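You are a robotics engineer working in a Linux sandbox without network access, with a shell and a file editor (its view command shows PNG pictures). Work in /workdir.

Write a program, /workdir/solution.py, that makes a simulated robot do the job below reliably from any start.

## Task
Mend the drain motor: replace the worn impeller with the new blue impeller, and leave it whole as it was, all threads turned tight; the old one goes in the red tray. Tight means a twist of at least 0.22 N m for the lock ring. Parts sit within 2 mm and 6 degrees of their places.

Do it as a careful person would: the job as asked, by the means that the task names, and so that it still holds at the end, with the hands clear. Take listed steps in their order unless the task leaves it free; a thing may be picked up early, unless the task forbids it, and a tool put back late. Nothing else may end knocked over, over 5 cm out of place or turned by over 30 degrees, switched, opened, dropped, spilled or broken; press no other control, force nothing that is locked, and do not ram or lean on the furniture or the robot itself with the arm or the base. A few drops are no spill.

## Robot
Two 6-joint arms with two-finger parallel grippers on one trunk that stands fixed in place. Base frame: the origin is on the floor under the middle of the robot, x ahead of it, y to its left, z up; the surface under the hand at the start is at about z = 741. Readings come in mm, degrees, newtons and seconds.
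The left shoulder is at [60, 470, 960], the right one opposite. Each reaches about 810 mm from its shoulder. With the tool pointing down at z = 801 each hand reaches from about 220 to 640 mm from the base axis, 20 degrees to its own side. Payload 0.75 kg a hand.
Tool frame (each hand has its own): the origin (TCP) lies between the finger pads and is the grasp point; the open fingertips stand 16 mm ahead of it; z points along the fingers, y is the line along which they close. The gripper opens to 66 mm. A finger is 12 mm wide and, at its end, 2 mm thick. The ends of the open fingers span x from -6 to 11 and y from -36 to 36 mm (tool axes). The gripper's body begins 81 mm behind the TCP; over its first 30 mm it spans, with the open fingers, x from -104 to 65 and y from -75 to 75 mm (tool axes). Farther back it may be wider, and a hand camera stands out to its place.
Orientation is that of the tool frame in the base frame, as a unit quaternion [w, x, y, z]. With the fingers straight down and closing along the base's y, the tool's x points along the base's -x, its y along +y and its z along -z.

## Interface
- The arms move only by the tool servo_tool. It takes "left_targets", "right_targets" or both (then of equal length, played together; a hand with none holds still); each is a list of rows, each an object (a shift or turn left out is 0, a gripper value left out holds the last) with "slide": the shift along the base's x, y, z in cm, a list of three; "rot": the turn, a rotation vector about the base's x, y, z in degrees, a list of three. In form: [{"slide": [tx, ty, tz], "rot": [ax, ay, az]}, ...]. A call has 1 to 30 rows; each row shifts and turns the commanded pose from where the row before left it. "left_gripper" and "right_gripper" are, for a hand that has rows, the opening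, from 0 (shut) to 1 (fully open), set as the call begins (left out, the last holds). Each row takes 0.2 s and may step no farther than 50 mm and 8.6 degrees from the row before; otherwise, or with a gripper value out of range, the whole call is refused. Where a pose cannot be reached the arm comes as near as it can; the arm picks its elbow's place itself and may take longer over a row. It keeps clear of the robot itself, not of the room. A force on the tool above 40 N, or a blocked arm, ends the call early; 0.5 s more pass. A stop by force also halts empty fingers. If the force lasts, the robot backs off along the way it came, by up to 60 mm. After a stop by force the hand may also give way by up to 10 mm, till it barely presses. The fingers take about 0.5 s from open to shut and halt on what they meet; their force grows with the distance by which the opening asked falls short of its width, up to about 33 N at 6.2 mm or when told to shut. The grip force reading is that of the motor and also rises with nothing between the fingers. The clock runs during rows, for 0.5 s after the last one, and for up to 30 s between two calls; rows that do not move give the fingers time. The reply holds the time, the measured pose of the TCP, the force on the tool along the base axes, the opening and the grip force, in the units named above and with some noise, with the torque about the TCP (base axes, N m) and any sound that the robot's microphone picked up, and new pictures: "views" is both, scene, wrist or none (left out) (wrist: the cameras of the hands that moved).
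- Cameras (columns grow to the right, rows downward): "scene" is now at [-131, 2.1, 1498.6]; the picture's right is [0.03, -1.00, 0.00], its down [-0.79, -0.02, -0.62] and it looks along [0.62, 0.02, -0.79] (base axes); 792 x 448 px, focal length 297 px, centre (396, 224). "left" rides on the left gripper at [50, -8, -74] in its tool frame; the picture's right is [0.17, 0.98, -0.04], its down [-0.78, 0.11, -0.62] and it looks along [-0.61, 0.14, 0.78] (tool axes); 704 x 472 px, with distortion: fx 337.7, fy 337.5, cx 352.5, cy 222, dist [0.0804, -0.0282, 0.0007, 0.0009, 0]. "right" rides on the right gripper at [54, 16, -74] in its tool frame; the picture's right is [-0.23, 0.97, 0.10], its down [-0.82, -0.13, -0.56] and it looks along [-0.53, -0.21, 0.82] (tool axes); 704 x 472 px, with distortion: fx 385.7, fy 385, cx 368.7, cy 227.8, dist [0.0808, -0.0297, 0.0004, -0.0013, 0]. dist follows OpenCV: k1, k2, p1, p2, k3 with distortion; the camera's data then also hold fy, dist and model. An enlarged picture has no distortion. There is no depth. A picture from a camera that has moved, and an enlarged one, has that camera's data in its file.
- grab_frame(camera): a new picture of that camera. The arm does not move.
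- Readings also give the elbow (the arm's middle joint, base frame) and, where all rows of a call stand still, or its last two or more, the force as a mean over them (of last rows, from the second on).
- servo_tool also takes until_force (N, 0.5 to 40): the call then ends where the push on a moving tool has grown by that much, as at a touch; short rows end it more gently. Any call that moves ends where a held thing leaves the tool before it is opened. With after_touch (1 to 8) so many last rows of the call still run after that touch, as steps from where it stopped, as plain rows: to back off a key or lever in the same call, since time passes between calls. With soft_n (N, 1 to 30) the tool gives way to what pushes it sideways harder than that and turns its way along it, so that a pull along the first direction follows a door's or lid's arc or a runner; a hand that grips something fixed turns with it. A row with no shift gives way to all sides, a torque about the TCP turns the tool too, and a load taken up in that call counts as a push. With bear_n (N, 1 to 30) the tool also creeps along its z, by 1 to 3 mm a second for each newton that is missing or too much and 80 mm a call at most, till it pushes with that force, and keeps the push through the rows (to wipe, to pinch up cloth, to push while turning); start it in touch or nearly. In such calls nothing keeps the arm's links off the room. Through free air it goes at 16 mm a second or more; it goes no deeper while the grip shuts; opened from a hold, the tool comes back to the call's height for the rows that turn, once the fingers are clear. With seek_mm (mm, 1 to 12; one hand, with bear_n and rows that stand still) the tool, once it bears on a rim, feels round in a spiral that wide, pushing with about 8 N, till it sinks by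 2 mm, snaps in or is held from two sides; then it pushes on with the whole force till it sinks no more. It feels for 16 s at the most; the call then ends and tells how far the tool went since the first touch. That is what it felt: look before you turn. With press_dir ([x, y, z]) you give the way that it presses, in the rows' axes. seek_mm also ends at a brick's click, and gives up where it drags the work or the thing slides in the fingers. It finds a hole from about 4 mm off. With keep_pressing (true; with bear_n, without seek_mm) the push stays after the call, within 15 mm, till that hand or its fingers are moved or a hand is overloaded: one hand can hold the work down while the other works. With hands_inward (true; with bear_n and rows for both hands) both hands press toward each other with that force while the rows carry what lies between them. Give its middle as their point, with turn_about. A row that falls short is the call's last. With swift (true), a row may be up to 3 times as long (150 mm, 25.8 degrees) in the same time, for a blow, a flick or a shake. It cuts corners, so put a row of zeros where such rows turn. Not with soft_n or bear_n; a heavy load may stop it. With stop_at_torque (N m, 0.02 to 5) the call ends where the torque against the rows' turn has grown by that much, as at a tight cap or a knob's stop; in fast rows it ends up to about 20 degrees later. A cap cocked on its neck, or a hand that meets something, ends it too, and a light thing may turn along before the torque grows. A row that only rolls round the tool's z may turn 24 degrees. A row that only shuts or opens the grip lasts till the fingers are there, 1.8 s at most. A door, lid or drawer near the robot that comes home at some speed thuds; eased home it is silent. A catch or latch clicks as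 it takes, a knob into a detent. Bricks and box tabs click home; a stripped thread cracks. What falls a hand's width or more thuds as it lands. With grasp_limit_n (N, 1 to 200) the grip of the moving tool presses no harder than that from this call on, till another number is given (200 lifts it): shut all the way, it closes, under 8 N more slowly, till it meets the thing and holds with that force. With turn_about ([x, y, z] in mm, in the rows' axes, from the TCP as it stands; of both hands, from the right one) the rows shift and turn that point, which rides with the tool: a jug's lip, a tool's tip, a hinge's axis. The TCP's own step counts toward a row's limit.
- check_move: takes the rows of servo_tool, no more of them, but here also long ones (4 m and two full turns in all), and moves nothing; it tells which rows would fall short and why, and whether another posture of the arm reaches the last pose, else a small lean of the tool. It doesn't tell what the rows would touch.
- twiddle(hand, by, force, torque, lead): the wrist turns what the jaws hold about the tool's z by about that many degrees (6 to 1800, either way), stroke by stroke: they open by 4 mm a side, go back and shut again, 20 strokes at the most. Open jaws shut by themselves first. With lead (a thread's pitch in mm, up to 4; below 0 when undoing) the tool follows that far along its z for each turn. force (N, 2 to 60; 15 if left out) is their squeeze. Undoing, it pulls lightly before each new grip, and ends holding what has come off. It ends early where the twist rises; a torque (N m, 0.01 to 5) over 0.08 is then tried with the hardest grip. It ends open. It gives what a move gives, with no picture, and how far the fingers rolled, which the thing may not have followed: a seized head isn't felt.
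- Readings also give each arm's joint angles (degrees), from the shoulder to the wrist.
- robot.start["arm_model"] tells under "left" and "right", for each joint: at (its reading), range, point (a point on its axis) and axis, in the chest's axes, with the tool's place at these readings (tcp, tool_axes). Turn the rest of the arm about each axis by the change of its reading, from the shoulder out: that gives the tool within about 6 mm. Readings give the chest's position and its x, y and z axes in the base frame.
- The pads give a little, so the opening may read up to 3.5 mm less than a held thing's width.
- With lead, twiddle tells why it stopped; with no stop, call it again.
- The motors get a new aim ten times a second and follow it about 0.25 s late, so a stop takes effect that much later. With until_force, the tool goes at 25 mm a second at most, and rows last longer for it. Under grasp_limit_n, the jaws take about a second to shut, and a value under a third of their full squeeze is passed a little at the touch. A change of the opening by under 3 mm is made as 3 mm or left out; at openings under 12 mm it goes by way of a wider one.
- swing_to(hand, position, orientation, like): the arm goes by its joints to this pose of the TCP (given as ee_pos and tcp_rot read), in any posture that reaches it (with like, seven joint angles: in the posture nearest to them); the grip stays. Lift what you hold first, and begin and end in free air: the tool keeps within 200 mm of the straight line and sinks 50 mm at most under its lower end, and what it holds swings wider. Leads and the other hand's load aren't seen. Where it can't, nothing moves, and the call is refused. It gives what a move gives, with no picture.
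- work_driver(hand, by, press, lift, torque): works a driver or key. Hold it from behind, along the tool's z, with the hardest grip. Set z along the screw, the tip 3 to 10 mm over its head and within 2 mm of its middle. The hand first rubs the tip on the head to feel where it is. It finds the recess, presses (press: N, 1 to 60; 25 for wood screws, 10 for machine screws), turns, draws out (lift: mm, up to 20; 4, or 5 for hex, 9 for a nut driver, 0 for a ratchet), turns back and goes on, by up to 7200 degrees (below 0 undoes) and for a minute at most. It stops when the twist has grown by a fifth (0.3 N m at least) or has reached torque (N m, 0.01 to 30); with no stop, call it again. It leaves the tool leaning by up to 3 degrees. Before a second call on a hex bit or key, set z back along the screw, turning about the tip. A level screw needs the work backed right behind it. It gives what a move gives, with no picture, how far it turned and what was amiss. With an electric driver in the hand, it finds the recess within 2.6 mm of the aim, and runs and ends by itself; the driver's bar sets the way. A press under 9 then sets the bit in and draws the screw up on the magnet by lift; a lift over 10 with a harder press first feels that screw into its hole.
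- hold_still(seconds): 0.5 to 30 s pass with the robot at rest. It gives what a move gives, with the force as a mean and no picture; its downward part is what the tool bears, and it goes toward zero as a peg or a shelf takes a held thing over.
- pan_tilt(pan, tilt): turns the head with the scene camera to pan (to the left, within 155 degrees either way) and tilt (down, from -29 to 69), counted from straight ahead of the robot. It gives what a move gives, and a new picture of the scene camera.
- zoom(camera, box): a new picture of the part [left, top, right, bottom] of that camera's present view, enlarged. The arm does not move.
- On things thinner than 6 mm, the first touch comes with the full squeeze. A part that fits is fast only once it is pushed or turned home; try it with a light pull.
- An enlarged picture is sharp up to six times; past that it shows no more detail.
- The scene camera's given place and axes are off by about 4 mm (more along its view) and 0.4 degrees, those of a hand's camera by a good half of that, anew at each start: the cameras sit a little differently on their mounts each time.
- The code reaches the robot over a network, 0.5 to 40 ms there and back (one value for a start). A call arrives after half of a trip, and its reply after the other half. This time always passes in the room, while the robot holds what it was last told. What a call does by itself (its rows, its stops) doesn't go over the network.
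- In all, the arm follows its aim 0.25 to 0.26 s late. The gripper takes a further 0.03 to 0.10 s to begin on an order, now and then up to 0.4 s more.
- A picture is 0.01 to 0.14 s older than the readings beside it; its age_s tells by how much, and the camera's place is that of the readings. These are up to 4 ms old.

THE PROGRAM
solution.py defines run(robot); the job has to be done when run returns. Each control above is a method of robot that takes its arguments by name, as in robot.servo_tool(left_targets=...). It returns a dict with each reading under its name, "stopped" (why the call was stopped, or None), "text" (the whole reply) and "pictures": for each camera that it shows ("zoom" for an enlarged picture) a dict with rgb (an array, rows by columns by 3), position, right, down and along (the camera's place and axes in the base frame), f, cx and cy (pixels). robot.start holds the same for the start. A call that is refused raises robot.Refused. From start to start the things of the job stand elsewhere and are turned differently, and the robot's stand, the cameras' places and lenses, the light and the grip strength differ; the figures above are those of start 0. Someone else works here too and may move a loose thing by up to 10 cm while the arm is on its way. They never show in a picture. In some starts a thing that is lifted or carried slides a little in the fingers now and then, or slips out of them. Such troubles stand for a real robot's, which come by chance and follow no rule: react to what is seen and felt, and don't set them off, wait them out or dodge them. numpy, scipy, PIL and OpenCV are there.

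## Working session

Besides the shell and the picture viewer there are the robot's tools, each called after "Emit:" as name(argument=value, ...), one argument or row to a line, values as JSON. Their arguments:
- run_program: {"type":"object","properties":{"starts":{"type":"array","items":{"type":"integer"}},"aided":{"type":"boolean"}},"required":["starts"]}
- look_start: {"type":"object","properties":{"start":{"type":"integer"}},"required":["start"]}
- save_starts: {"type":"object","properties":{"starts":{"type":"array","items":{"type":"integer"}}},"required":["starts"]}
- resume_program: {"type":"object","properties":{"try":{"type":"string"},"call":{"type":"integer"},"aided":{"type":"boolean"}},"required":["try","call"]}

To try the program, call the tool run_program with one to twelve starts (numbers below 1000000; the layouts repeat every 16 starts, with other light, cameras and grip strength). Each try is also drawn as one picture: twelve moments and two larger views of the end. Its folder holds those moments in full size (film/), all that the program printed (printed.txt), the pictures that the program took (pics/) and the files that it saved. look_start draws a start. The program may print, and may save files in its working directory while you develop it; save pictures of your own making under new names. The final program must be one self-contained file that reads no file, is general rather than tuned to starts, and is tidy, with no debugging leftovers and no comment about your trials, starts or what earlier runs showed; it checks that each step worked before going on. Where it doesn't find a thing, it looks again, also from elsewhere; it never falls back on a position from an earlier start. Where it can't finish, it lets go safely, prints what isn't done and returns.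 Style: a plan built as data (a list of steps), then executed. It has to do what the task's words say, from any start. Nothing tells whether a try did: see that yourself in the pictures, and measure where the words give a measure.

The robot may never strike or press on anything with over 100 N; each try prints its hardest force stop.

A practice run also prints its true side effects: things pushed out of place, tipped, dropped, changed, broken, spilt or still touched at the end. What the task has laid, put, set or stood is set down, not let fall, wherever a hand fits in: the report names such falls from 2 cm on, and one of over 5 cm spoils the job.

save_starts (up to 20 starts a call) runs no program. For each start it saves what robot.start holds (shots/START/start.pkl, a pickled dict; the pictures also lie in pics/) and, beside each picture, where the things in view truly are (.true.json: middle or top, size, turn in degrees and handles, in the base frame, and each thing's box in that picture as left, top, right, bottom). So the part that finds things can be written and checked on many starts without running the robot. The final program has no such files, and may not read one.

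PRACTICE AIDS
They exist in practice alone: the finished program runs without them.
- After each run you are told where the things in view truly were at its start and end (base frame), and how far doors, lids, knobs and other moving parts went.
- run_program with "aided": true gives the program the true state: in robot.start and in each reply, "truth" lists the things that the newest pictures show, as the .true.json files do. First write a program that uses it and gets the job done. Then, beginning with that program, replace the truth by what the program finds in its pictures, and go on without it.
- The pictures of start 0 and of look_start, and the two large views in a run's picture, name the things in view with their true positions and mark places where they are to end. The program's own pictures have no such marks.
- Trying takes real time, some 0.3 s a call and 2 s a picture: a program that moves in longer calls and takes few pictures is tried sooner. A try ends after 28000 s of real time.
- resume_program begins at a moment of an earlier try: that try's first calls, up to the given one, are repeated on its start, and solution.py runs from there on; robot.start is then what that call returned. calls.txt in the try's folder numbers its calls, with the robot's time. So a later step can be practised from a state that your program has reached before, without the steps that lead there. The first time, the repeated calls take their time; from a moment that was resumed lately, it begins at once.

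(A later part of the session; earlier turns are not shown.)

```bash
cd /workdir && cat src/a_head.py src/b_shapes.py src/d_arm.py
```

```text
"""Replace the worn impeller of the drain motor with the new blue one.

The scene camera finds the things roughly. The hand cameras then measure each
part against an edge model, and the arms close in on what is measured.
Lengths are in mm, angles in degrees, and the frame is the robot's base.
"""
from contextlib import suppress
from dataclasses import dataclass, replace
from typing import Callable, NamedTuple

import cv2
import numpy as np
from scipy import ndimage
from scipy.optimize import least_squares
from scipy.spatial.transform import Rotation

UP = np.array([0.0, 0.0, 1.0])
TOOL_DOWN = np.diag([-1.0, 1.0, -1.0])
WIDE = 66.0           # full opening of a gripper
BENCH = 750.0         # first guess of the work height, until it is measured
REACH = 588.0         # usable distance from shoulder to wrist
HAND = 200.0          # distance from wrist to TCP


class Failed(Exception):
    """A step did not have the effect that it should have."""


# ---------------------------------------------------------------- geometry

def turn(vector):
    """Rotation matrix of a rotation vector."""
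    return Rotation.from_rotvec(np.radians(vector)).as_matrix()


def turn_of(matrix):
    """Rotation vector of a rotation matrix."""
    return np.degrees(Rotation.from_matrix(matrix).as_rotvec())


def length(vector):
    return np.linalg.norm(vector, axis=-1)


def unit(vector):
    return vector / (length(vector)[..., None] + 1e-12)


def angle(a, b):
    return np.degrees(np.arctan2(length(np.cross(a, b)), a @ b))


def align(a, b):
    """The smallest rotation that takes direction a to direction b."""
    return turn(unit(np.cross(a, b)) * angle(a, b))


def heading(vector):
    return np.degrees(np.arctan2(vector[1], vector[0]))


class Pose(NamedTuple):
    at: np.ndarray
    axes: np.ndarray = np.eye(3)

    @property
    def axis(self):
        return self.axes[:, 2]

    def __matmul__(self, other):
        return Pose(self.at + self.axes @ other.at, self.axes @ other.axes)

    def inverse(self):
        return Pose(-self.at @ self.axes, self.axes.T)

    def place(self, points):
        return self.at + np.asarray(points, float) @ self.axes.T

    def shifted(self, by):
        return Pose(self.at + by, self.axes)


# ------------------------------------------------------------- edge models
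# A model gives points on its edges, a direction at each that crosses the edge
# toward the higher tone, and which of the points the eye can see. A tone is a
# weighting of red, green and blue. Sizes are nominal: the scale is measured.

LIGHT = (0.33, 0.33, 0.33)
DARK = (-0.33, -0.33, -0.33)
WHITE = (-0.3, 0.0, 1.3)
BLUE = (-1.0, 0.0, 1.0)
BROWN = (0.9, 0.0, -1.5)
WOOD = (1.5, 0.0, -1.0)


class Rim(NamedTuple):
    radius: float
    height: float
    outward: int        # +1 where the tone is higher outside the rim, else -1
    side: int = 0       # +1: only the side near the eye shows, -1: only the far side
    flats: int = 0      # the number of sides, where it is a polygon


@dataclass(frozen=True)
class Round:
    """A turned part that stands on the origin with its axis along z."""
    tone: tuple
    rims: tuple
    solids: tuple = ()  # cylinders (radius, bottom, top) that hide edges
    stem: tuple = ()    # a cylinder of high tone whose outline shows

    @property
    def flats(self):
        return max(rim.flats for rim in self.rims)

    @property
    def middle(self):
        return np.mean([rim.height for rim in self.rims])

    def edges(self, eye):
        pieces = [self._rim(rim, eye) for rim in self.rims]
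        if self.stem:
            radius, bottom, top = self.stem
            for side in np.outer([1, -1], unit(np.cross(UP, eye))):
                points = side * radius + np.outer(np.linspace(bottom, top, 8), UP)
                pieces.append((points, np.tile(-side, (8, 1)), np.tile(UP, (8, 1)), np.ones(8, bool)))
        points, across, along, shown = map(np.concatenate, zip(*pieces))
        return points, across, along, shown & ~self._hidden(points, eye)

    @staticmethod
    def _rim(rim, eye):
        count = 48 if rim.radius > 8 else 24
        place = facing = (np.arange(count) + 0.5) * 2 * np.pi / count
        radius = np.full(count, rim.radius)
        if rim.flats:
            pitch = 2 * np.pi / rim.flats
            facing = (place // pitch + 0.5) * pitch
            radius = rim.radius * np.cos(pitch / 2) / np.cos(place - facing)
        points = np.c_[radius * np.cos(place), radius * np.sin(place), np.full(count, rim.height)]
        out = np.c_[np.cos(facing), np.sin(facing), np.zeros(count)]
        shown = rim.side * ((eye - points) * out).sum(1) >= 0
        return points, out * rim.outward, np.cross(UP, out), shown

    def _hidden(self, points, eye):
        sight = eye - points
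        nearest = -(points[:, :2] * sight[:, :2]).sum(1) / (sight[:, :2] ** 2).sum(1)
        hidden = np.zeros(len(points), bool)
        for radius, *ends in self.solids:
            enter, leave = np.sort([(end - points[:, 2]) / sight[:, 2] for end in ends], 0).clip(0)
            step = np.clip(nearest, enter, leave)[:, None]
            hidden |= (leave > 0.002) & (length((points + step * sight)[:, :2]) < radius)
        return hidden


@dataclass(frozen=True)
class Fingers:
    """The two fingers in the tool frame, as the hand's camera sees them."""
    opening: float
    tone = LIGHT
    flats = middle = 0
    LINES = (((-13.17, 3.51, -20), (-1.31, 0.23, 13), (-1, 0, 0), 14),
             ((0.5, -0.12, 16.47), (7, -0.12, 16.44), (0, 0, 1), 10),
             ((10.48, 3.33, 13), (15.49, 14.4, -12), (1, 0, 0), 14))
    CORNERS = ((-1.5, 0, 16.5), (9.5, 0, 16.5), (10, 2.5, 16), (-27, 7.5, -60),
               (-27, 36, -60), (22, 29, -45), (22, 5, -45))

    def edges(self, eye):
        pieces = []
        for mirror in np.array([[1, 1, 1], [1, -1, 1]]):
            for start, end, across, count in self.LINES:
                points = (np.linspace(start, end, count) + [0, self.opening / 2, 0]) * mirror
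                along = np.tile(unit(points[1] - points[0]), (count, 1))
                pieces.append((points, np.tile(across, (count, 1)), along, np.ones(count, bool)))
        return tuple(map(np.concatenate, zip(*pieces)))

    def bodies(self):
        corners = np.add(self.CORNERS, [0, self.opening / 2, 0])
        return corners, corners * [1, -1, 1]


def ring_rims(base):
    return (Rim(17.75, base + 17.2, -1, 1), Rim(27.7, base + 17.2, 1, 1, 12),
            Rim(29.2, base + 15.6, 1, -1, 12), Rim(29.2, base + 0.6, 1, 1, 12))


def spout_rims(base):
    return Rim(8.77, base + 42, 1), Rim(12.05, base + 40.63, -1, -1)


HOUSING_RIMS = Rim(20.57, 68.75, 1, 1), Rim(24.45, 69.3, 1, -1)
IMPELLER_RIMS = Rim(18.5, 0.3, -1, 1), Rim(18.5, 2.0, -1, -1), Rim(6.45, 32.9, -1, -1)

WHOLE_MOTOR = Round(LIGHT, ring_rims(62) + spout_rims(64), ((12, 79, 103), (27.5, 62, 77)))
COVERED_MOTOR = Round(WHITE, spout_rims(64))
OPEN_MOTOR = Round(LIGHT, HOUSING_RIMS + (Rim(6.45, 84.9, -1, -1),), ((6, 52, 84),), (6.5, 72, 84))
BARE_MOTOR = Round(LIGHT, HOUSING_RIMS + (Rim(3.0, 71.3, -1),))
FITTED_RING = Round(LIGHT, ring_rims(0), ((12, 17, 44), (27.5, 0, 15)))
RING = Round(WOOD, ring_rims(0) + (Rim(17.75, 12.3, -1, -1),))
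COVER = Round(WHITE, spout_rims(0) + (Rim(24.3, 6.25, -1, 1), Rim(24.3, 10.3, -1, -1)), ((12, 11, 39),))
NEW_IMPELLER = Round(BLUE, IMPELLER_RIMS, ((6, 2, 32),), (6.5, 20, 32))
WORN_IMPELLER = Round(BROWN, IMPELLER_RIMS, ((6, 2, 32),), (6.5, 20, 32))


# -------------------------------------------------------------------- arms

class Chain:
    """Kinematics of one arm, from the robot's own model of it."""
    JOINTS = [0, 1, 3, 4, 5, 6]

    def __init__(self, model, chest):
        self.rest, self.limits, points, axes = (np.array(model[key])[self.JOINTS]
                                                for key in ("at", "range", "point", "axis"))
        self.points, self.axes = points + chest, unit(axes)
        self.tool = Pose(np.add(model["tcp"], chest), Rotation.from_matrix(np.transpose(model["tool_axes"])).as_matrix())

    def forward(self, joints):
        """The tool's pose, and its change with each joint."""
        link, points, axes = Pose(np.zeros(3)), [], []
        for point, axis, rotation in zip(self.points, self.axes, turn(self.axes * (joints - self.rest)[:, None])):
            points.append(link.place(point))
            axes.append(link.axes @ axis)
            link = link @ Pose(point - rotation @ point, rotation)
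        tool = link @ self.tool
        return tool, np.c_[np.radians(np.cross(axes, tool.at - points)), axes].T

    def inverse(self, pose, joints):
        for _ in range(60):
            tool, slope = self.forward(joints)
            error = np.r_[pose.at - tool.at, turn_of(pose.axes @ tool.axes.T)]
            step = np.linalg.solve(slope.T @ slope + 0.01 * np.eye(6), slope.T @ error)
            joints = np.clip(joints + step * 15 / max(15, np.abs(step).max()), *self.limits.T)
            if np.abs(step).max() < 2e-3:
                break
        return joints


class Arm:
    """One arm, with its sag, joint friction and hand-eye errors taken out."""
    STIFFNESS = 3500.0  # of shoulder and elbow, in N mm per degree
    FIRM = 22.0         # the hardest push, in N

    def __init__(self, robot, side):
        self.robot, self.side = robot, side
        self.chain = Chain(robot.start["arm_model"][side], robot.start["chest position"])
        self.shoulder = self.chain.points[1]
        self.friction = np.array([0.25, 0.6, 0.5, 0.05, 0.1, 0.35])  # how far a joint trails its aim
        self.sag = np.array([0.0, -1.0, -0.5, 0.0, 0.0, 0.0])       # how far it hangs below it
        self.lean = np.zeros(3)         # error of the read orientation, in axes that turn with the arm
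        self.mount = Pose(np.zeros(3))  # error of the read pose that rolls with the hand
        self.drags = [-3.5]             # the force read while the empty hand rises
        self.finger_fits = []
        self.fingers = np.zeros(3)      # where the camera sees the TCP, against where it should
        self.load = None                # the part in the fingers
        self.held = None                # and its pose in the tool frame
        self.read(robot.start)
        self.aim = self.joints

    def read(self, reply):
        """Take in a reply; the pose reading adds digits to the joint readings."""
        joints = np.array(reply[f"{self.side}_joint angles"])[Chain.JOINTS]
        tool, slope = self.chain.forward(joints)
        axes = Rotation.from_quat(np.roll(reply[f"{self.side}_tcp_rot"], -1)).as_matrix()
        error = np.r_[reply[f"{self.side}_ee_pos"] - tool.at, turn_of(axes @ tool.axes.T), np.zeros(6)]
        weight = np.repeat([10, 16, 25, 25], 3)
        self.joints = joints + np.linalg.lstsq(np.r_[slope, np.eye(6)] * weight[:, None], error * weight, rcond=None)[0]
        self.flange = self.chain.forward(self.joints)[0]
        self.width = reply[f"{self.side}_gripper_width"]
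        self.twist = reply[f"{self.side}_wrist_torque"][2]
        self.force = reply[f"{self.side}_force"][2]

    @property
    def heavy(self):
        """Whether the hand, having just risen, bears more than a light part."""
        return self.force < np.median(self.drags) - 3

    def facing(self, point):
        """Axes with x pointing level from the shoulder toward a point."""
        return turn(UP * heading(point - self.shoulder))

    def hand(self, flange):
        hand = flange @ self.mount
        return Pose(hand.at, turn(self.facing(hand.at) @ self.lean) @ hand.axes)

    @property
    def tool(self):
        return self.hand(self.flange) @ Pose(self.fingers)

    def joints_for(self, tool, near):
        hand = tool @ Pose(-self.fingers)
        hand = Pose(hand.at, turn(self.facing(hand.at) @ -self.lean) @ hand.axes)
        return self.chain.inverse(hand @ self.mount.inverse(), near)

    def stance(self, point, tilt=None, roll=0.0):
        """The tool at a point, leaning outward by tilt, or by the least that reaches."""
        tilt = self.tilt_to_reach(point) if tilt is None else tilt
        return Pose(point, self.facing(point) @ turn([0, -tilt, 0]) @ turn(UP * roll) @ TOOL_DOWN)

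    def tilt_to_reach(self, point):
        """The least outward lean of the tool with which the arm gets to a point; 90 if none does."""
        tilts = np.radians(np.arange(90))
        offset = point - self.shoulder
        wrist = np.hypot(length(offset[..., :2])[..., None] - HAND * np.sin(tilts),
                         offset[..., 2:] + HAND * np.cos(tilts))
        return np.cumprod(wrist > REACH, -1).sum(-1)

    def reachable(self, tool):
        """A pose, leant outward as far as the arm needs to get there."""
        leant = turn(np.outer(np.arange(60), -self.facing(tool.at)[:, 1])) @ tool.axes
        return Pose(tool.at, leant[length(tool.at - HAND * leant[:, :, 2] - self.shoulder).clip(REACH).argmin()])

    def servo(self, aims, opening=None, **options):
        """Play joint aims as rows."""
        if opening is not None:
            options[f"{self.side}_gripper"] = float(np.clip(opening / WIDE, 0, 1))
        for chunk in np.array_split(aims, (len(aims) + 29) // 30):
            poses = [self.chain.forward(aim)[0] for aim in (self.aim, *chunk)]
            rows = [{"slide": ((b.at - a.at) / 10).tolist(), "rot": turn_of(b.axes @ a.axes.T).tolist()}
                    for a, b in zip(poses, poses[1:])]
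            reply = self.robot.servo_tool(**{f"{self.side}_targets": rows}, **options)
            self.read(reply)
            self.aim = chunk[-1]
            if reply["stopped"]:
                self.aim = self.joints
                raise Failed(f"the {self.side} arm {reply['stopped']}")
            if "out of reach" in reply["text"]:
                return self.anchor()

    def anchor(self):
        """Command the present pose absolutely, so that later rows start from a known command."""
        aim = self.joints + self.sag
        pose = self.chain.forward(aim)[0]
        with suppress(self.robot.Refused):
            self.read(self.robot.swing_to(hand=self.side, position=pose.at.tolist(), like=np.insert(aim, 2, 0).tolist(),
                                          orientation=np.roll(Rotation.from_matrix(pose.axes).as_quat(), 1).tolist()))
            self.aim = aim

    def move(self, goal, speed=30.0, spin=6.0, free=True, push=0.0, **options):
        """Go straight to a pose, at so many mm and degrees a row.

        Each joint is aimed ahead by its friction. What is left over after a
        move through free air corrects the estimates of sag and friction.
        """
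        start, goal = self.tool, self.reachable(goal)
        roll = self.joints_for(goal, self.joints * [1, 1, 1, 1, 1, 0])[5] - self.joints[5]
        roll *= self.chain.axes[5] @ self.chain.tool.axis
        swing = turn_of(goal.axes @ turn(UP * -roll) @ start.axes.T)
        rows = 1 + int(max(length(goal.at - start.at) / speed, length(swing + start.axis * roll) / spin,
                           length(swing + goal.axis * roll) / spin))
        path = [self.joints]
        for part in np.arange(1, rows + 1) / rows:
            axes = turn(swing * part) @ start.axes @ turn(UP * roll * part)
            path.append(self.joints_for(Pose(start.at + (goal.at - start.at) * part, axes), path[-1]))
        ways = np.clip(np.diff(path, axis=0) * rows / 0.15, -1, 1)
        ways = np.r_[ways[:1], ways]
        slack = np.clip(self.aim - self.joints - self.sag, -self.friction - 0.1, self.friction + 0.1)
        aims = path + self.sag + self.friction * ways + slack * (1 - np.abs(ways))
        if push:
            lever = np.degrees(self.chain.forward(self.joints)[1][2, 1:3])
            aims[:, 1:3] = (path + self.sag)[:, 1:3] - push * lever / self.STIFFNESS - np.sign(lever) * self.friction[1:3]
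        self.servo([*np.linspace(self.aim, aims[0], 5 if push else 2)[1:-1], *aims, aims[-1]], **options)
        if free:
            if not self.load and (goal.at - start.at)[2] > 15 + 3 * length((goal.at - start.at)[:2]):
                self.drags.append(self.force)
            short = np.clip(path[-1] - self.joints, -1, 1)
            self.sag = self.sag + short * [0.3, 0.5, 0.4, 0.15, 0.15, 0.2]
            self.friction = np.clip(self.friction + 0.15 * short * ways[-1], 0, 1.2)

    def creep(self, goal, lag):
        """Go up or down to a pose in small steps, keeping to the vertical through it.

        Gives up where the hand is held back by lag mm; tells whether it got there.
        """
        aim = UP * (self.tool.at - goal.at)
        way = -np.sign(aim[2])
        while way * (self.tool.at - goal.at)[2] < 0:
            error = self.tool.at - goal.at
            behind = way * (aim - error)[2]
            if behind > lag or abs(self.force) > self.FIRM:
                return False
            most = 0.35 * max(behind - 1, 0)
            aim = np.r_[(aim - 0.7 * error)[:2].clip(-most, most), aim[2] + 3 * way]
            self.move(goal.shifted(aim), free=False)
        return True

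    def trim(self, point, carried, tolerance):
        """Bring a point of the tool frame over a point, by kicks that free the wrist from its friction."""
        for attempt in range(10):
            error = (point - self.tool.place(carried))[:2]
            if length(error) < tolerance:
                return
            step, slope = np.zeros(6), self.chain.forward(self.joints)[1][:2, 3:5] * (1 + carried[2] / HAND)
            step[3:5] = np.linalg.lstsq(slope, error, rcond=None)[0].clip(-2, 2)
            aim = self.joints + self.sag + step
            kick = np.sign(step) * (np.abs(step) > 0.07) * 0.06 * (3 + attempt)
            self.servo([aim + kick, aim])

    def relax(self):
        """Stop pushing on whatever the hand touches."""
        self.servo(np.linspace(self.aim, self.joints + self.sag, 4)[1:])

    def grip(self, opening):
        self.servo([self.aim] * 4, opening)

    def look(self):
        """A picture of the hand's camera, placed truly, with the fingers left out."""
        reply = self.robot.grab_frame(camera=self.side)
        view = View(reply["pictures"][self.side])
        hand = self.hand(self.flange)
        view.camera = hand @ self.flange.inverse() @ view.camera
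        if self.width > 62 and len(self.finger_fits) < 7:
            agreement, pose = locate(view, Fingers(self.width), hand, 1.0, within=6.5, height=3, tilt=0.01)
            if agreement > 0.45:
                self.finger_fits.append(hand.inverse().place(pose.at))
                self.fingers = np.median(self.finger_fits, 0)
        for finger in Fingers(self.width).bodies():
            view.block(self.tool.place(finger))
        return view

    def calibrate(self, sightings):
        """Learn the hand-eye errors from sightings of one upright thing.

        Each sighting is the read flange pose, the camera's pose on the hand and
        the thing's pose before the camera at nominal size. Gives the thing's
        place and scale.
        """
        def misfit(x):
            self.lean, self.mount = x[4:7], Pose(np.r_[x[7:9], 0], turn(np.r_[x[9:11], 0]))
            seen = [self.hand(flange) @ camera @ Pose(thing.at * x[3], thing.axes) for flange, camera, thing in sightings]
            return np.concatenate([np.r_[(pose.at - x[:3]) / [0.25, 0.25, 0.4], pose.axis[:2] / 0.008] for pose in seen]
                                  + [x[4:] / 5])

        flange, camera, thing = sightings[-1]
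        best = least_squares(misfit, np.r_[(flange @ camera @ thing).at, 1, np.zeros(7)], loss="soft_l1").x
        self.misfit = misfit(best)
        if np.median(np.abs(misfit(best))) > 2 or not 0.8 < best[3] < 1.2:
            raise Failed("the views of the motor disagree")
        return best[:3], best[3]
```

```bash
cd /workdir && cat src/c_vision.py src/z_debug.py mk.sh
```

```text
# ------------------------------------------------------------------ vision

def is_red(red, green, blue):
    return (red * blue > 1.6 * green ** 2) & (red > 1.6 * blue)


def is_blue(red, green, blue):
    return (blue > 1.35 * red) & (green > red)


class View:
    """A picture with the place of its camera."""

    def __init__(self, picture):
        axes = np.array([picture["right"], picture["down"], picture["along"]]).T
        self.camera = Pose(np.array(picture["position"], float), Rotation.from_matrix(axes).as_matrix())
        self.focal = np.array([picture["f"], picture.get("fy", picture["f"])])
        self.centre = np.array([picture["cx"], picture["cy"]], float)
        self.distortion = np.array(picture.get("dist", np.zeros(5)), float)
        self.rgb = cv2.GaussianBlur(np.asarray(picture["rgb"], np.float32), (0, 0), 0.8)
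        self.clear = np.pad(np.ones(np.subtract(self.rgb.shape[:2], 6), np.uint8), 3)

    def project(self, points):
        local = (np.asarray(points, float) - self.camera.at) @ self.camera.axes
        depth = np.maximum(local[..., 2], 1.0)
        x, y = local[..., 0] / depth, local[..., 1] / depth
        k1, k2, p1, p2, k3 = self.distortion
        r = np.minimum(x * x + y * y, 2.0)
        gain = 1 + r * (k1 + r * (k2 + r * k3))
        bent = [x * gain + 2 * p1 * x * y + p2 * (r + 2 * x * x),
                y * gain + 2 * p2 * x * y + p1 * (r + 2 * y * y)]
        return np.stack(bent, -1) * self.focal + self.centre

    def pixel_size(self, point):
        return length(point - self.camera.at) / self.focal[0]

    def block(self, points):
        """Leave out of all measurements what lies behind a convex body."""
        hull = cv2.convexHull(self.project(points).clip(-4000, 4000).astype(np.int32))
        cv2.fillConvexPoly(self.clear, hull, 0)
        cv2.polylines(self.clear, [hull], True, 0, 6)

    def share(self, is_coloured, points):
        """The share of the visible points at which the picture has a colour."""
        pixels = self.project(points)
        clear = sample(self.clear, pixels, 0) > 0
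        return np.sum(clear & is_coloured(*(sample(self.rgb[..., k], pixels) for k in range(3)))) / max(clear.sum(), 1)

    def outline(self, shape, pose, scale):
        """A model's visible edge points, and their normals in the picture."""
        points, across, along, shown = shape.edges(pose.inverse().place(self.camera.at) / scale)
        points = pose.place(points[shown] * scale)
        pixels = self.project(points)
        across, along = (self.project(points + 0.1 * way[shown] @ pose.axes.T) - pixels for way in (across, along))
        normals = unit(along[:, ::-1] * [-1, 1])
        return points, normals * np.sign((normals * across).sum(1))[:, None]


def sample(image, pixels, order=1):
    return ndimage.map_coordinates(image, [pixels[..., 1], pixels[..., 0]], order=order, mode="nearest")


def sweep(view, tone, shape, pose, scale, within):
    """Shift a model through a grid of places; give the best contrast and its pose."""
    points, normals = view.outline(shape, pose, scale)
    sight = points.mean(0) - view.camera.at
    step = max(2.0, within / 20 / view.pixel_size(points.mean(0)))
    side = np.arange(-within, within + 0.1, step * view.pixel_size(points.mean(0)))
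    deep = np.linspace(-1, 1, 7 if within > 6 else 3) * min(within, 18) * 0.8
    grid = np.stack(np.meshgrid(side, side, deep), -1).reshape(-1, 3) @ align(UP, unit(-sight)).T
    points, normals = points[::2], normals[::2] * (step + 0.5)
    pixels = view.project(points + grid[:, None])
    contrast = sample(tone, pixels + normals, 0) - sample(tone, pixels - normals, 0)
    score = (np.tanh(contrast / 20) * sample(view.clear, pixels, 0)).mean(1)
    return score.max(), pose.shifted(grid[score.argmax()])


def nearest_edges(view, tone, points, normals, span):
    """The rising edge near each point along its normal, its strength, and whether it is in view."""
    pixels = view.project(points)
    steps = np.arange(-span - 1, span + 1.01, 0.5)
    profile = sample(tone, pixels[:, None] + steps[:, None] * normals[:, None])
    rise, steps = profile[:, 2:] - profile[:, :-2], steps[1:-1]
    best = (rise * np.exp(-0.8 * (steps / span) ** 2)).argmax(1).clip(1, len(steps) - 2)
    before, peak, after = (rise[np.arange(len(best)), best + k] for k in (-1, 0, 1))
    offset = steps[best] + np.clip((before - after) / np.minimum(before - 2 * peak + after, -1e-6), -1, 1) / 4
    clear = sample(view.clear, pixels, 0) > 0
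    strength = np.clip((peak - 1.5) / 7, 0, 1) * (clear & (peak >= before) & (peak >= after))
    return pixels + offset[:, None] * normals, strength, clear


def refine(view, tone, shape, pose, scale, prior, spread, spans):
    """Fit a model's edges to the picture's; give the share that agree and the pose."""
    pivot = Pose(UP * shape.middle * scale)
    for span in spans:
        points, normals = view.outline(shape, pose, scale)
        edges, strength, clear = nearest_edges(view, tone, points, normals, span)
        centre = (pose @ pivot).at

        def misfit(change):
            moved = centre + change[:3] + (points - centre) @ turn(change[3:]).T
            return ((view.project(moved) - edges) * normals).sum(1)

        start = misfit(np.zeros(6))
        slope = np.array([(misfit(nudge * 1e-3) - start) * 1e3 for nudge in np.diag(spread)]).T
        drift = np.r_[centre - (prior @ pivot).at, turn_of(align(prior.axis, pose.axis))] / spread
        change = np.zeros(6)
        for width in np.array([2, 1, 0.7, 0.5, 0.4, 0.4]) * span:
            weight = 4 * strength / (1 + ((start + slope @ change) / width) ** 2) ** 2
            change = np.linalg.solve(slope.T * weight @ slope + np.eye(6), -slope.T @ (weight * start) - drift)
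        pose = Pose(centre + (change * spread)[:3], turn((change * spread)[3:]) @ pose.axes) @ pivot.inverse()
    return (np.sqrt(strength) * np.exp(-0.7 * (start + slope @ change) ** 2)).sum() / max(clear.sum(), 30), pose


def locate(view, shape, guess, scale, within=6.0, height=20.0, tilt=5.0, leans=()):
    """Find a model near a guess; give the share of its edges that agree, and its pose.

    within is how far to search; height and tilt tell how uncertain the guess
    is in these; leans are further tilts to try in every direction.
    """
    tone = view.rgb @ np.float32(shape.tone)
    tries = [guess.axes @ turn(UP * yaw) for yaw in ((0, 10, -10) if shape.flats else (0,))]
    tries += [turn(turn(UP * way)[0] * lean) for lean in leans for way in range(0, 360, 45 if lean < 45 else 20)]
    starts = sorted((sweep(view, tone, shape, Pose(guess.at, axes), scale, within) for axes in tries),
                    key=lambda start: -start[0])
    spread = np.array([within, within, height, tilt, tilt, 10.0 if shape.flats else 0.01])
    fits = [refine(view, tone, shape, pose, scale, Pose(guess.at, pose.axes), spread, spans)
            for pose in [guess] + [pose for _, pose in starts[:3]]
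            for spans in ((12, 9, 7, 5, 4, 3, 2, 2), (4, 3, 3, 2, 2))]
    return max(fits, key=lambda fit: fit[0])


def largest(mask):
    """The largest solid piece of a mask."""
    labels, _ = ndimage.label(ndimage.binary_opening(mask, iterations=2))
    return labels == 1 + np.bincount(labels.ravel(), minlength=2)[1:].argmax()


def hull_of(mask):
    hull = mask.astype(np.uint8)
    if mask.any():
        cv2.fillConvexPoly(hull, cv2.convexHull(cv2.findNonZero(hull)), 1)
    return hull > 0


class Survey:
    """The bench as a map from above, made from one picture of the scene camera."""
    CELL = 2.0
    AREA = (200.0, 740.0), (-480.0, 520.0)

    def __init__(self, view, level):
        self.view, self.level = view, level
        self.grid = np.stack(np.meshgrid(*(np.arange(*span, self.CELL) for span in self.AREA), [level],
                                         indexing="ij"), -1)[:, :, 0]

    def colours(self, height):
        pixels = self.view.project(self.grid + UP * height)
        return np.array([sample(self.view.rgb[..., k], pixels) for k in range(3)]) + 8

    def blur(self, image, radius):
        return cv2.GaussianBlur(image.astype(np.float32), (0, 0), radius / self.CELL)

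    def peaks(self, score, least):
        """The places of the highest peaks of a score, best first."""
        tops = (score == ndimage.maximum_filter(score, 25)) & (score > least)
        return list(self.grid[tops][np.argsort(-score[tops])][:6])

    def trays(self):
        """The middles of the red things that have the size of the tray."""
        red, green, blue = self.colours(14)
        redness = np.log(red / np.maximum(green, blue))
        found = []
        for place in self.peaks(self.blur(redness, 20) - self.blur(redness, 70), 0.15):
            near = length(self.grid - place)
            cells = self.grid[hull_of(largest((redness > 0.65 * np.percentile(redness[near < 50], 70)) & (near < 120)))]
            if 7000 < len(cells) * self.CELL ** 2 < 16000 and length(cells - cells.mean(0)).max() < 88:
                found.append(cells.mean(0))
        return found

    def board(self, tray):
        """Masks of the bare wood of the board that the tray stands on, and of the whole board."""
        colours = np.log(self.colours(0))
        around = colours[:, np.abs(length(self.grid - tray) - 88) < 10]
        wood = np.median(around[:, around[1] > np.median(around[1])], 1)
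        smooth = ndimage.morphological_gradient(colours[1], 3) < 0.16
        for _ in range(2):
            off = colours - wood[:, None, None]
            alike = smooth & (np.abs(off[1]) < 0.32) & (np.abs(off - off[1]).max(0) < 0.13)
            bare = largest(alike)
            wood = np.median(colours[:, bare], 1)
        return bare, hull_of(bare)

    def blue_spots(self, region):
        return self.peaks(self.blur(is_blue(*self.colours(12)), 10) * region, 0.4)

    def spots(self, tone, height, radius, region, before=None):
        """Places in a region where a thing of that size and tone stands out, or has come since an earlier view."""
        colours = self.colours(height) - (Survey(before, self.level).colours(height) if before else 0)
        image = np.tensordot(tone, colours, 1)
        return self.peaks((self.blur(image, radius * 0.6) - self.blur(image, radius * 2)) * region, 6)




# ---- development harness
import pickle as _pk, os as _os, traceback as _tb, sys as _sys
np.set_printoptions(precision=1, suppress=True, linewidth=220)
_logf = open('log.txt', 'w'); _st = dict(logged={}, n=0, truth={}, k=0, pic=None)
_print = print
def log(*a): _print(_st['n'], *a, file=_logf, flush=True)
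def print(*a): _print(*a); log(*a)
def _name(s): return next((k for k, v in globals().items() if v is s), type(s).__name__)
_locate = locate
def locate(view, shape, guess, scale, *a, **k):
    q, pose = _locate(view, shape, guess, scale, *a, **k)
    _os.makedirs('fits', exist_ok=True); _st['k'] += 1
    tag = f"{_st['n']:03d}_{_st['k']:03d}_{_name(shape)}"
    _pk.dump(dict(pic=_st['pic'], camera=tuple(view.camera), clear=np.packbits(view.clear), shape=_name(shape), guess=tuple(guess), scale=scale, a=a, k=k, q=q, pose=tuple(pose), truth=dict(_st['truth']), opening=getattr(shape, 'opening', 0)), open(f'fits/{tag}.pkl', 'wb'))
    log('  fit', _st['k'], _name(shape), '%.2f' % q, pose.at, 'd', pose.at - guess.at, 'tilt', turn_of(align(UP, pose.axis))[:2])
    return q, pose
_move = Arm.move
def _m(self, goal, *a, **k):
    _move(self, goal, *a, **k)
    if _sys._getframe(2).f_code.co_name != 'tighten': log('  move', _sys._getframe(1 + (_sys._getframe(1).f_code.co_name == 'creep')).f_code.co_name, self.side[0], goal.at, 'at', self.tool.at, 'F', round(_st['r'][self.side + '_force'][2]), 'w', self.width)
Arm.move = _m
_trim = Arm.trim
def _t(self, point, carried, *a, **k):
    n = _st['n']; e = self.tool.place(carried) - point; _trim(self, point, carried, *a, **k); log('  trim', _st['n'] - n, e, self.tool.place(carried) - point)
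Arm.trim = _t
def _far(a, b): return a is None or np.abs(np.subtract(a[0], b[0])).max() > 0.5 or abs((a[2] or 0) - (b[2] or 0)) > 1
class _Robot:
    def __init__(s, r): s.r = r; s.start = r.start; s.Refused = r.Refused
    def __getattr__(s, n):
        def f(**k):
            r = getattr(s.r, n)(**k); _st['n'] += 1; _st['r'] = r
            for p in (r.get('pictures') or {}).values(): _st['pic'] = dict(p, rgb=cv2.imencode('.png', np.asarray(p['rgb']))[1])
            extra = [l for l in r['text'].split('\n') if l and not l.startswith(('time_s', 'left_', 'right_', 'chest', 'head', 'left joints', 'right joints', 'stops so far', 'stopped in'))]
            if r['stopped'] or extra and n == 'servo_tool': log('  TEXT', r['stopped'], *extra)
            for t in r.get('truth') or []:
                if 'centre' in t and 'board' not in t['name']:
                    v = (t['centre'], t.get('yaw'), t.get('tilt'))
                    if _far(_st['logged'].get(t['name']), v): _st['logged'][t['name']] = v; log('     TRUE', t['name'], *v, *([t.get('size')] if t['name'] not in _st['truth'] else []))
                    _st['truth'][t['name']] = v
            return r
        return f
_run = run
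def run(robot):
    try: _run(_Robot(robot))
    except Exception: log(_tb.format_exc()); print(_tb.format_exc()[-130:])
def gather(job, shape, pose, top):
    arm = job.arm
    for h, roll, out in ((65, 0, 0), (40, 120, 0), (40, -120, 0), (40, 0, -25)):
        job.travel(arm, arm.stance(pose.at + UP * (top + h) + arm.facing(pose.at)[:, 0] * out, roll=roll), opening=WIDE)
        locate(arm.look(), shape, pose, job.scale, within=10, height=0.5, tilt=0.1)
_servo = Arm.servo
def _s(self, aims, *a, **k):
    j = self.joints; p = self.tool.at; _servo(self, aims, *a, **k)
    log('    J', _sys._getframe(1).f_code.co_name, 'dq', (100 * (self.joints - j)).astype(int)[:5], 'lag', (100 * (self.aim - self.joints)).astype(int), 'sag', (100 * self.sag).astype(int)[:5], 'dp', (self.tool.at - p) @ self.facing(p))
Arm.servo = _s
#!/bin/bash
# mk.sh [final]
cd /workdir; cat src/[a-y]_*.py > solution.py; [ "$1" = final ] || cat src/z_debug.py >> solution.py; python3 -m py_compile solution.py
```

```bash
cd /workdir && cat lg.py pk.sh ed.py; ls runs | tail -12; ./pk.sh 037 | head -120
```

```text
#!/usr/bin/env python3
# lg.py run start [from [to]] [-g regex] [-v regex]
import sys,re
a=sys.argv[1:]; g=v=None
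if '-g' in a: i=a.index('-g'); g=a[i+1]; del a[i:i+2]
if '-v' in a: i=a.index('-v'); v=a[i+1]; del a[i:i+2]
lo=int(a[2]) if a[2:] else 0; hi=int(a[3]) if a[3:] else 1e9
for s in a[1].split(','):
    out=''
    for l in open(f'/workdir/runs/{int(a[0]):03d}_start{s}/log.txt'):
        m=re.match(r'(\d+) ',l)
        if m and not lo<=int(m[1])<=hi: continue
        if ' J ' in l and not (g and 'J ' in g): continue
        if g and not re.search(g,l) or v and re.search(v,l): continue
        l=l.rstrip().replace('np.int64','').replace('array','').replace('np.float64','')
        l=re.sub(r' +',' ',l); l=re.sub(r'\.0?([\], ]|$)',r'\1',l); l=l.replace('[ ','[').replace(' ]',']').replace(', ',' '); l=re.sub(r'\b0\.','.',l)
        if ' TRUE ' in l: out+=' |'+re.sub(r'^(\d+) TRUE (drain |pump |lock |red )?',r'\1 ',l).replace(' impeller','')
        else: out+='\n'+l[:420]
    print(f'== {s}'+out)
#!/bin/bash
# pk.sh run [starts]
cd /workdir; S=${2:-$(ls -d runs/$(printf %03d $((10#$1)))_* | sed 's/.*start//' | sort -n | paste -sd,)}
./lg.py $1 $S -g 'PECK|HOME|SEATED|PRESS|TWIST [0-9]* 0.[3-9]' | cut -c1-110 | sed -E 's/^[0-9]+ (HOME|SEATED|PRESS|TWIST)/\1/; s/PECK (\(0 0\) )?/P/; s/HOME /H/; s/SEATED /S/; s/PRESS /PR/' | tr '\n' ' ' | sed 's/==/\n==/g'; echo
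def sub(f,*pairs):
    p='/workdir/src/'+f; t=open(p).read()
    for a,b in zip(pairs[::2],pairs[1::2]):
        assert t.count(a)==1,(t.count(a),a); t=t.replace(a,b)
    open(p,'w').write(t)
def method(f,name,new):
    import re
    p='/workdir/src/'+f; t=open(p).read()
    m=re.search(r'^( *)def '+name+r'\(.*?\n(?=\n+ {0,4}\S|\n*\Z)' ,t,re.S|re.M) if not new.startswith('def') else re.search(r'^def '+name+r'\(.*?\n(?=\n\n\S|\n*\Z)',t,re.S|re.M)
    open(p,'w').write(t[:m.start()]+new+t[m.end()+(not new):])
035_start4
035_start7
036_start1
036_start7
037_start11
037_start12
037_start13
037_start14
037_start15
037_start16
037_start18
037_start4

== 4 292 P[-.3 .2 -5.8] H[.2 0 -0] PR[0 .4 -.6] 22.3 338 P[-.2 .9 -4.7] H[.6 1 .7] S[.8 .1 .6] .7 375 P[-.8 -0 -4.7] H[-.6 .2 0] TWIST 64 .52 
== 11 233 P[1.9 .4 -1.5] 243 P[1.2 .1 -6.5] H[.6 .2 -1] PR[.6 .4 -.1] 25.5 292 P[.5 .1 -4.2] H[1.8 .1 .5] S[.3 -.2 .7] .1 329 P[-.2 -.6 -5] H[0 -.4 1.6] TWIST 152 .52 
== 12 279 P[.9 .2 -6.7] H[.7 -.2 -3.1] PR[.8 .5 -.5] 20.9 328 P[.5 .1 -5.5] H[1 .2 .6] S[.6 -.7 0] .1 365 P[-1.4 .1 -6.2] H[-1 .1 .6] TWIST 250 .56 
== 13 247 P[.6 -.3 -6] H[.8 0 .7] PR[1.3 -.4 .7] 18.6 294 P[1.5 .1 .2] 305 P[.5 -.1 1.2] 319 P(-.9 0) [-.9 -.4 -4.7] H[-.1 -.2 1.8] S[-.8 .9 .5] .2 355 P[-2.7 -.3 -4.6] H[-2.2 -.2 2.3] TWIST 56 .51 
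== 14 248 P[.9 .1 -4.1] H[1.3 .6 -.5] PR[.4 1 -.3] 26.6 301 P[.8 -.1 -5.4] H[1.3 -0 .6] S[.6 -.7 .1] .1 342 P[-.1 .9 -6.4] H[.2 .8 -.1] TWIST 78 .46 
== 15 245 P[.9 .2 -3.4] H[.8 .2 10.1] PR[.8 .7 .3] 19.4 301 P[-.7 .1 -5.6] H[1.2 .4 -.2] S[.3 -.3 -.3] .2 346 P[-.4 .2 -5.1] H[-.2 .1 1.5] TWIST 118 .47 
== 16 235 P[.6 .1 -4] H[.6 .2 -1] PR[.6 .2 -.6] 23.5 294 P[.4 .1 -5.3] H[.6 .2 .1] S[.9 .1 .1] .1 329 P[.3 .1 -5.3] H[.1 -0 -.5] TWIST 146 .49 
== 18 254 P[.5 .2 -4.3] H[.6 .3 -.1] PR[2.2 0 .2] 19.9 305 P[.1 -0 -5.9] H[1.7 .2 -0] S[.4 -.3 .3] .1 353 P[-1.1 -0 -6.7] H[-.8 -0 -.1] TWIST 136 .52 
```

```bash
cd /workdir && ls runs/037_start4; cat runs/037_start4/printed.txt | tail -30; ./lg.py 37 4,11,12,13,14,15,16,18 -g 'TRUE drain|TWIST|STEP|Trouble' | cut -c1-300
```

```text
calls.txt
film
film.png
fits
log.txt
pics
printed.txt
solution.py
The drain motor is mended.
== 4
0 STEP find the motor |1 motor [397 197 799] -76 0 [113 85 68] |1 motor leaflet [742 106 887] -95 0 [420 193 265]
22 STEP have the motor within reach
27 STEP unscrew the lock ring and set it aside
149 STEP lift off the pump cover and set it aside
196 STEP lay the worn impeller in the red tray |207 motor [396 197 799] -77 0 |209 motor [396 198 799] -77 0 |210 motor [397 198 801] -77 3 |211 motor [396 197 799] -77 0
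230 STEP push the blue impeller onto the shaft
315 STEP put the pump cover back
346 STEP put the lock ring back
384 STEP turn the lock ring tight
437 TWIST 288 .03 |498 motor [396 198 799] -77 0
499 TWIST 288 .03 |501 motor [395 198 799] -77 0
565 TWIST 288 .03
594 TWIST 64 .52
599 STEP leave the motor in its place with the hands clear
== 11
0 STEP find the motor |1 motor [352 206 801] -127 0 [120 90 72] |1 motor leaflet [699 91 887] -80 0 [420 193 265]
22 STEP have the motor within reach
27 STEP unscrew the lock ring and set it aside
105 STEP lift off the pump cover and set it aside
138 STEP lay the worn impeller in the red tray |149 motor [352 207 801] -127 0 |150 motor [351 207 801] -127 0
172 STEP push the blue impeller onto the shaft
267 STEP put the pump cover back
301 STEP put the lock ring back |334 motor [352 208 801] -127 0
337 STEP turn the lock ring tight
390 TWIST 288 .1 |424 motor [352 209 801] -127 0
450 TWIST 288 .15
509 TWIST 288 .1
569 TWIST 288 .12
612 TWIST 152 .52
617 STEP leave the motor in its place with the hands clear
== 12
0 STEP find the motor |1 motor [425 3 783] -89 0 [116 87 69] |8 motor leaflet [666 -31 871] -95 0 [420 193 265]
22 STEP have the motor within reach |31 motor [422 6 784] -89 0 |32 motor [399 35 783] -90 0
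56 STEP unscrew the lock ring and set it aside |68 motor [399 36 783] -90 0
147 STEP lift off the pump cover and set it aside
177 STEP lay the worn impeller in the red tray |196 motor [397 35 783] -88 0
217 STEP push the blue impeller onto the shaft
304 STEP put the pump cover back
336 STEP put the lock ring back
373 STEP turn the lock ring tight |384 motor [397 36 783] -88 0 |404 motor [397 35 783] -88 0 |408 motor [397 36 783] -88 0 |412 motor [397 35 783] -88 0 |413 motor [398 35 783] -88 0
432 TWIST 288 .08 |452 motor [397 36 783] -88 0
500 TWIST 288 .11 |501 motor [396 37 783] -88 0
558 TWIST 288 .12 |593 motor [396 38 783] -88 0
612 TWIST 250 .56
617 STEP leave the motor in its place with the hands clear |623 motor [394 40 783] -88 0 |624 motor [420 8 783] -88 0 |625 motor [422 6 783] -88 0
== 13
0 STEP find the motor |1 motor [410 37 798] -118 0 [118 89 71] |1 motor leaflet [675 -143 884] -99 0 [420 193 265]
22 STEP have the motor within reach
27 STEP unscrew the lock ring and set it aside |65 motor [410 38 798] -119 0 |66 motor [409 38 798] -119 0 |79 motor [410 38 798] -119 0 |80 motor [411 42 798] -119 1 |81 motor [408 39 801] -119 1 |82 motor [409 38 803] -120 1 |83 motor [409 39 803] -119 1 |84 motor [408 39 798] -119 1 |86 motor [40
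116 STEP lift off the pump cover and set it aside
145 STEP lay the worn impeller in the red tray
189 STEP push the blue impeller onto the shaft
209 Trouble in 'push the blue impeller onto the shaft': the right arm stopped in row 6 (right hand): the held thing left the tool; the commanded pose is now the measured one
209 STEP free the hands and look again
223 STEP push the blue impeller onto the shaft
271 STEP put the pump cover back
327 STEP put the lock ring back |354 motor [406 39 798] -119 0 |355 motor [406 40 798] -119 0
364 STEP turn the lock ring tight
418 TWIST 288 .12 |436 motor [406 39 798] -119 0 |462 motor [407 39 798] -119 0 |463 motor [406 39 798] -119 0
475 TWIST 288 .12 |498 motor [407 39 798] -119 0 |500 motor [406 39 798] -119 0 |535 motor [406 40 798] -119 0
539 TWIST 288 .14
598 TWIST 288 .14
620 TWIST 56 .51
625 STEP leave the motor in its place with the hands clear
== 14
0 STEP find the motor |1 motor [421 207 798] -105 0 [112 84 67] |1 motor leaflet [613 356 887] -71 0 [420 193 265]
22 STEP have the motor within reach
27 STEP unscrew the lock ring and set it aside |36 motor [422 207 798] -105 0
130 STEP lift off the pump cover and set it aside
170 STEP lay the worn impeller in the red tray |181 motor [421 207 798] -105 0
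203 STEP push the blue impeller onto the shaft
273 STEP put the pump cover back
309 STEP put the lock ring back |342 motor [422 206 798] -105 0 |346 motor [422 207 798] -106 0
350 STEP turn the lock ring tight |369 motor [421 207 798] -106 0
404 TWIST 288 .13 |447 motor [422 207 798] -107 0
461 TWIST 288 .08
520 TWIST 288 .08 |542 motor [421 207 798] -107 0
545 TWIST 78 .46
550 STEP leave the motor in its place with the hands clear
== 15
0 STEP find the motor |1 motor [453 111 785] -118 0 [118 89 71] |8 motor leaflet [770 184 872] -76 0 [420 193 265]
23 STEP have the motor within reach
28 STEP unscrew the lock ring and set it aside |51 motor [452 111 785] -118 0
116 STEP lift off the pump cover and set it aside
150 STEP lay the worn impeller in the red tray |161 motor [451 112 785] -118 0 |162 motor [450 113 785] -118 0 |166 motor [451 112 786] -118 2 |167 motor [450 113 785] -118 0
187 STEP push the blue impeller onto the shaft
272 STEP put the pump cover back
310 STEP put the lock ring back |346 motor [450 112 785] -118 0
354 STEP turn the lock ring tight |360 motor [450 113 785] -118 0 |383 motor [449 114 785] -116 0 |386 motor [449 115 785] -116 0 |393 motor [448 115 785] -116 0
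408 TWIST 288 .08
468 TWIST 288 .07
526 TWIST 288 .07 |527 motor [447 116 785] -116 0
587 TWIST 288 .09
625 TWIST 118 .47
631 STEP leave the motor in its place with the hands clear
== 16
0 STEP find the motor |1 motor [390 101 786] -80 0 [116 87 69] |1 motor leaflet [705 67 873] -92 0 [420 193 265]
22 STEP have the motor within reach
27 STEP unscrew the lock ring and set it aside
111 STEP lift off the pump cover and set it aside
139 STEP lay the worn impeller in the red tray |155 motor [389 101 786] -80 0
175 STEP push the blue impeller onto the shaft |257 motor [390 101 786] -80 0
261 STEP put the pump cover back
302 STEP put the lock ring back
338 STEP turn the lock ring tight
391 TWIST 288 .14 |444 motor [390 102 786] -80 0
448 TWIST 288 .14 |470 motor [389 102 786] -80 0
511 TWIST 288 .13 |513 motor [389 103 786] -80 0 |520 motor [389 102 786] -80 0 |525 motor [389 103 786] -80 0
545 TWIST 146 .49 |546 motor [388 103 786] -81 0 |547 motor [388 104 786] -81 0
550 STEP leave the motor in its place with the hands clear
== 18
0 STEP find the motor |1 motor [365 91 785] -54 0 [115 86 69] |1 motor leaflet [708 47 873] -84 0 [420 193 265]
22 STEP have the motor within reach
27 STEP unscrew the lock ring and set it aside |53 motor [364 91 785] -54 0 |62 motor [365 91 785] -54 0 |64 motor [364 91 785] -54 0 |75 motor [365 91 785] -54 0 |76 motor [364 91 785] -54 0
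114 STEP lift off the pump cover and set it aside
145 STEP lay the worn impeller in the red tray |161 motor [363 90 785] -52 0 |166 motor [363 90 786] -52 1 |167 motor [363 90 785] -52 0
191 STEP push the blue impeller onto the shaft
281 STEP put the pump cover back
313 STEP put the lock ring back
361 STEP turn the lock ring tight |378 motor [363 91 785] -52 0 |385 motor [362 91 785] -52 0
414 TWIST 288 .13
472 TWIST 288 .1
531 TWIST 288 .07
569 TWIST 136 .52
574 STEP leave the motor in its place with the hands clear
```

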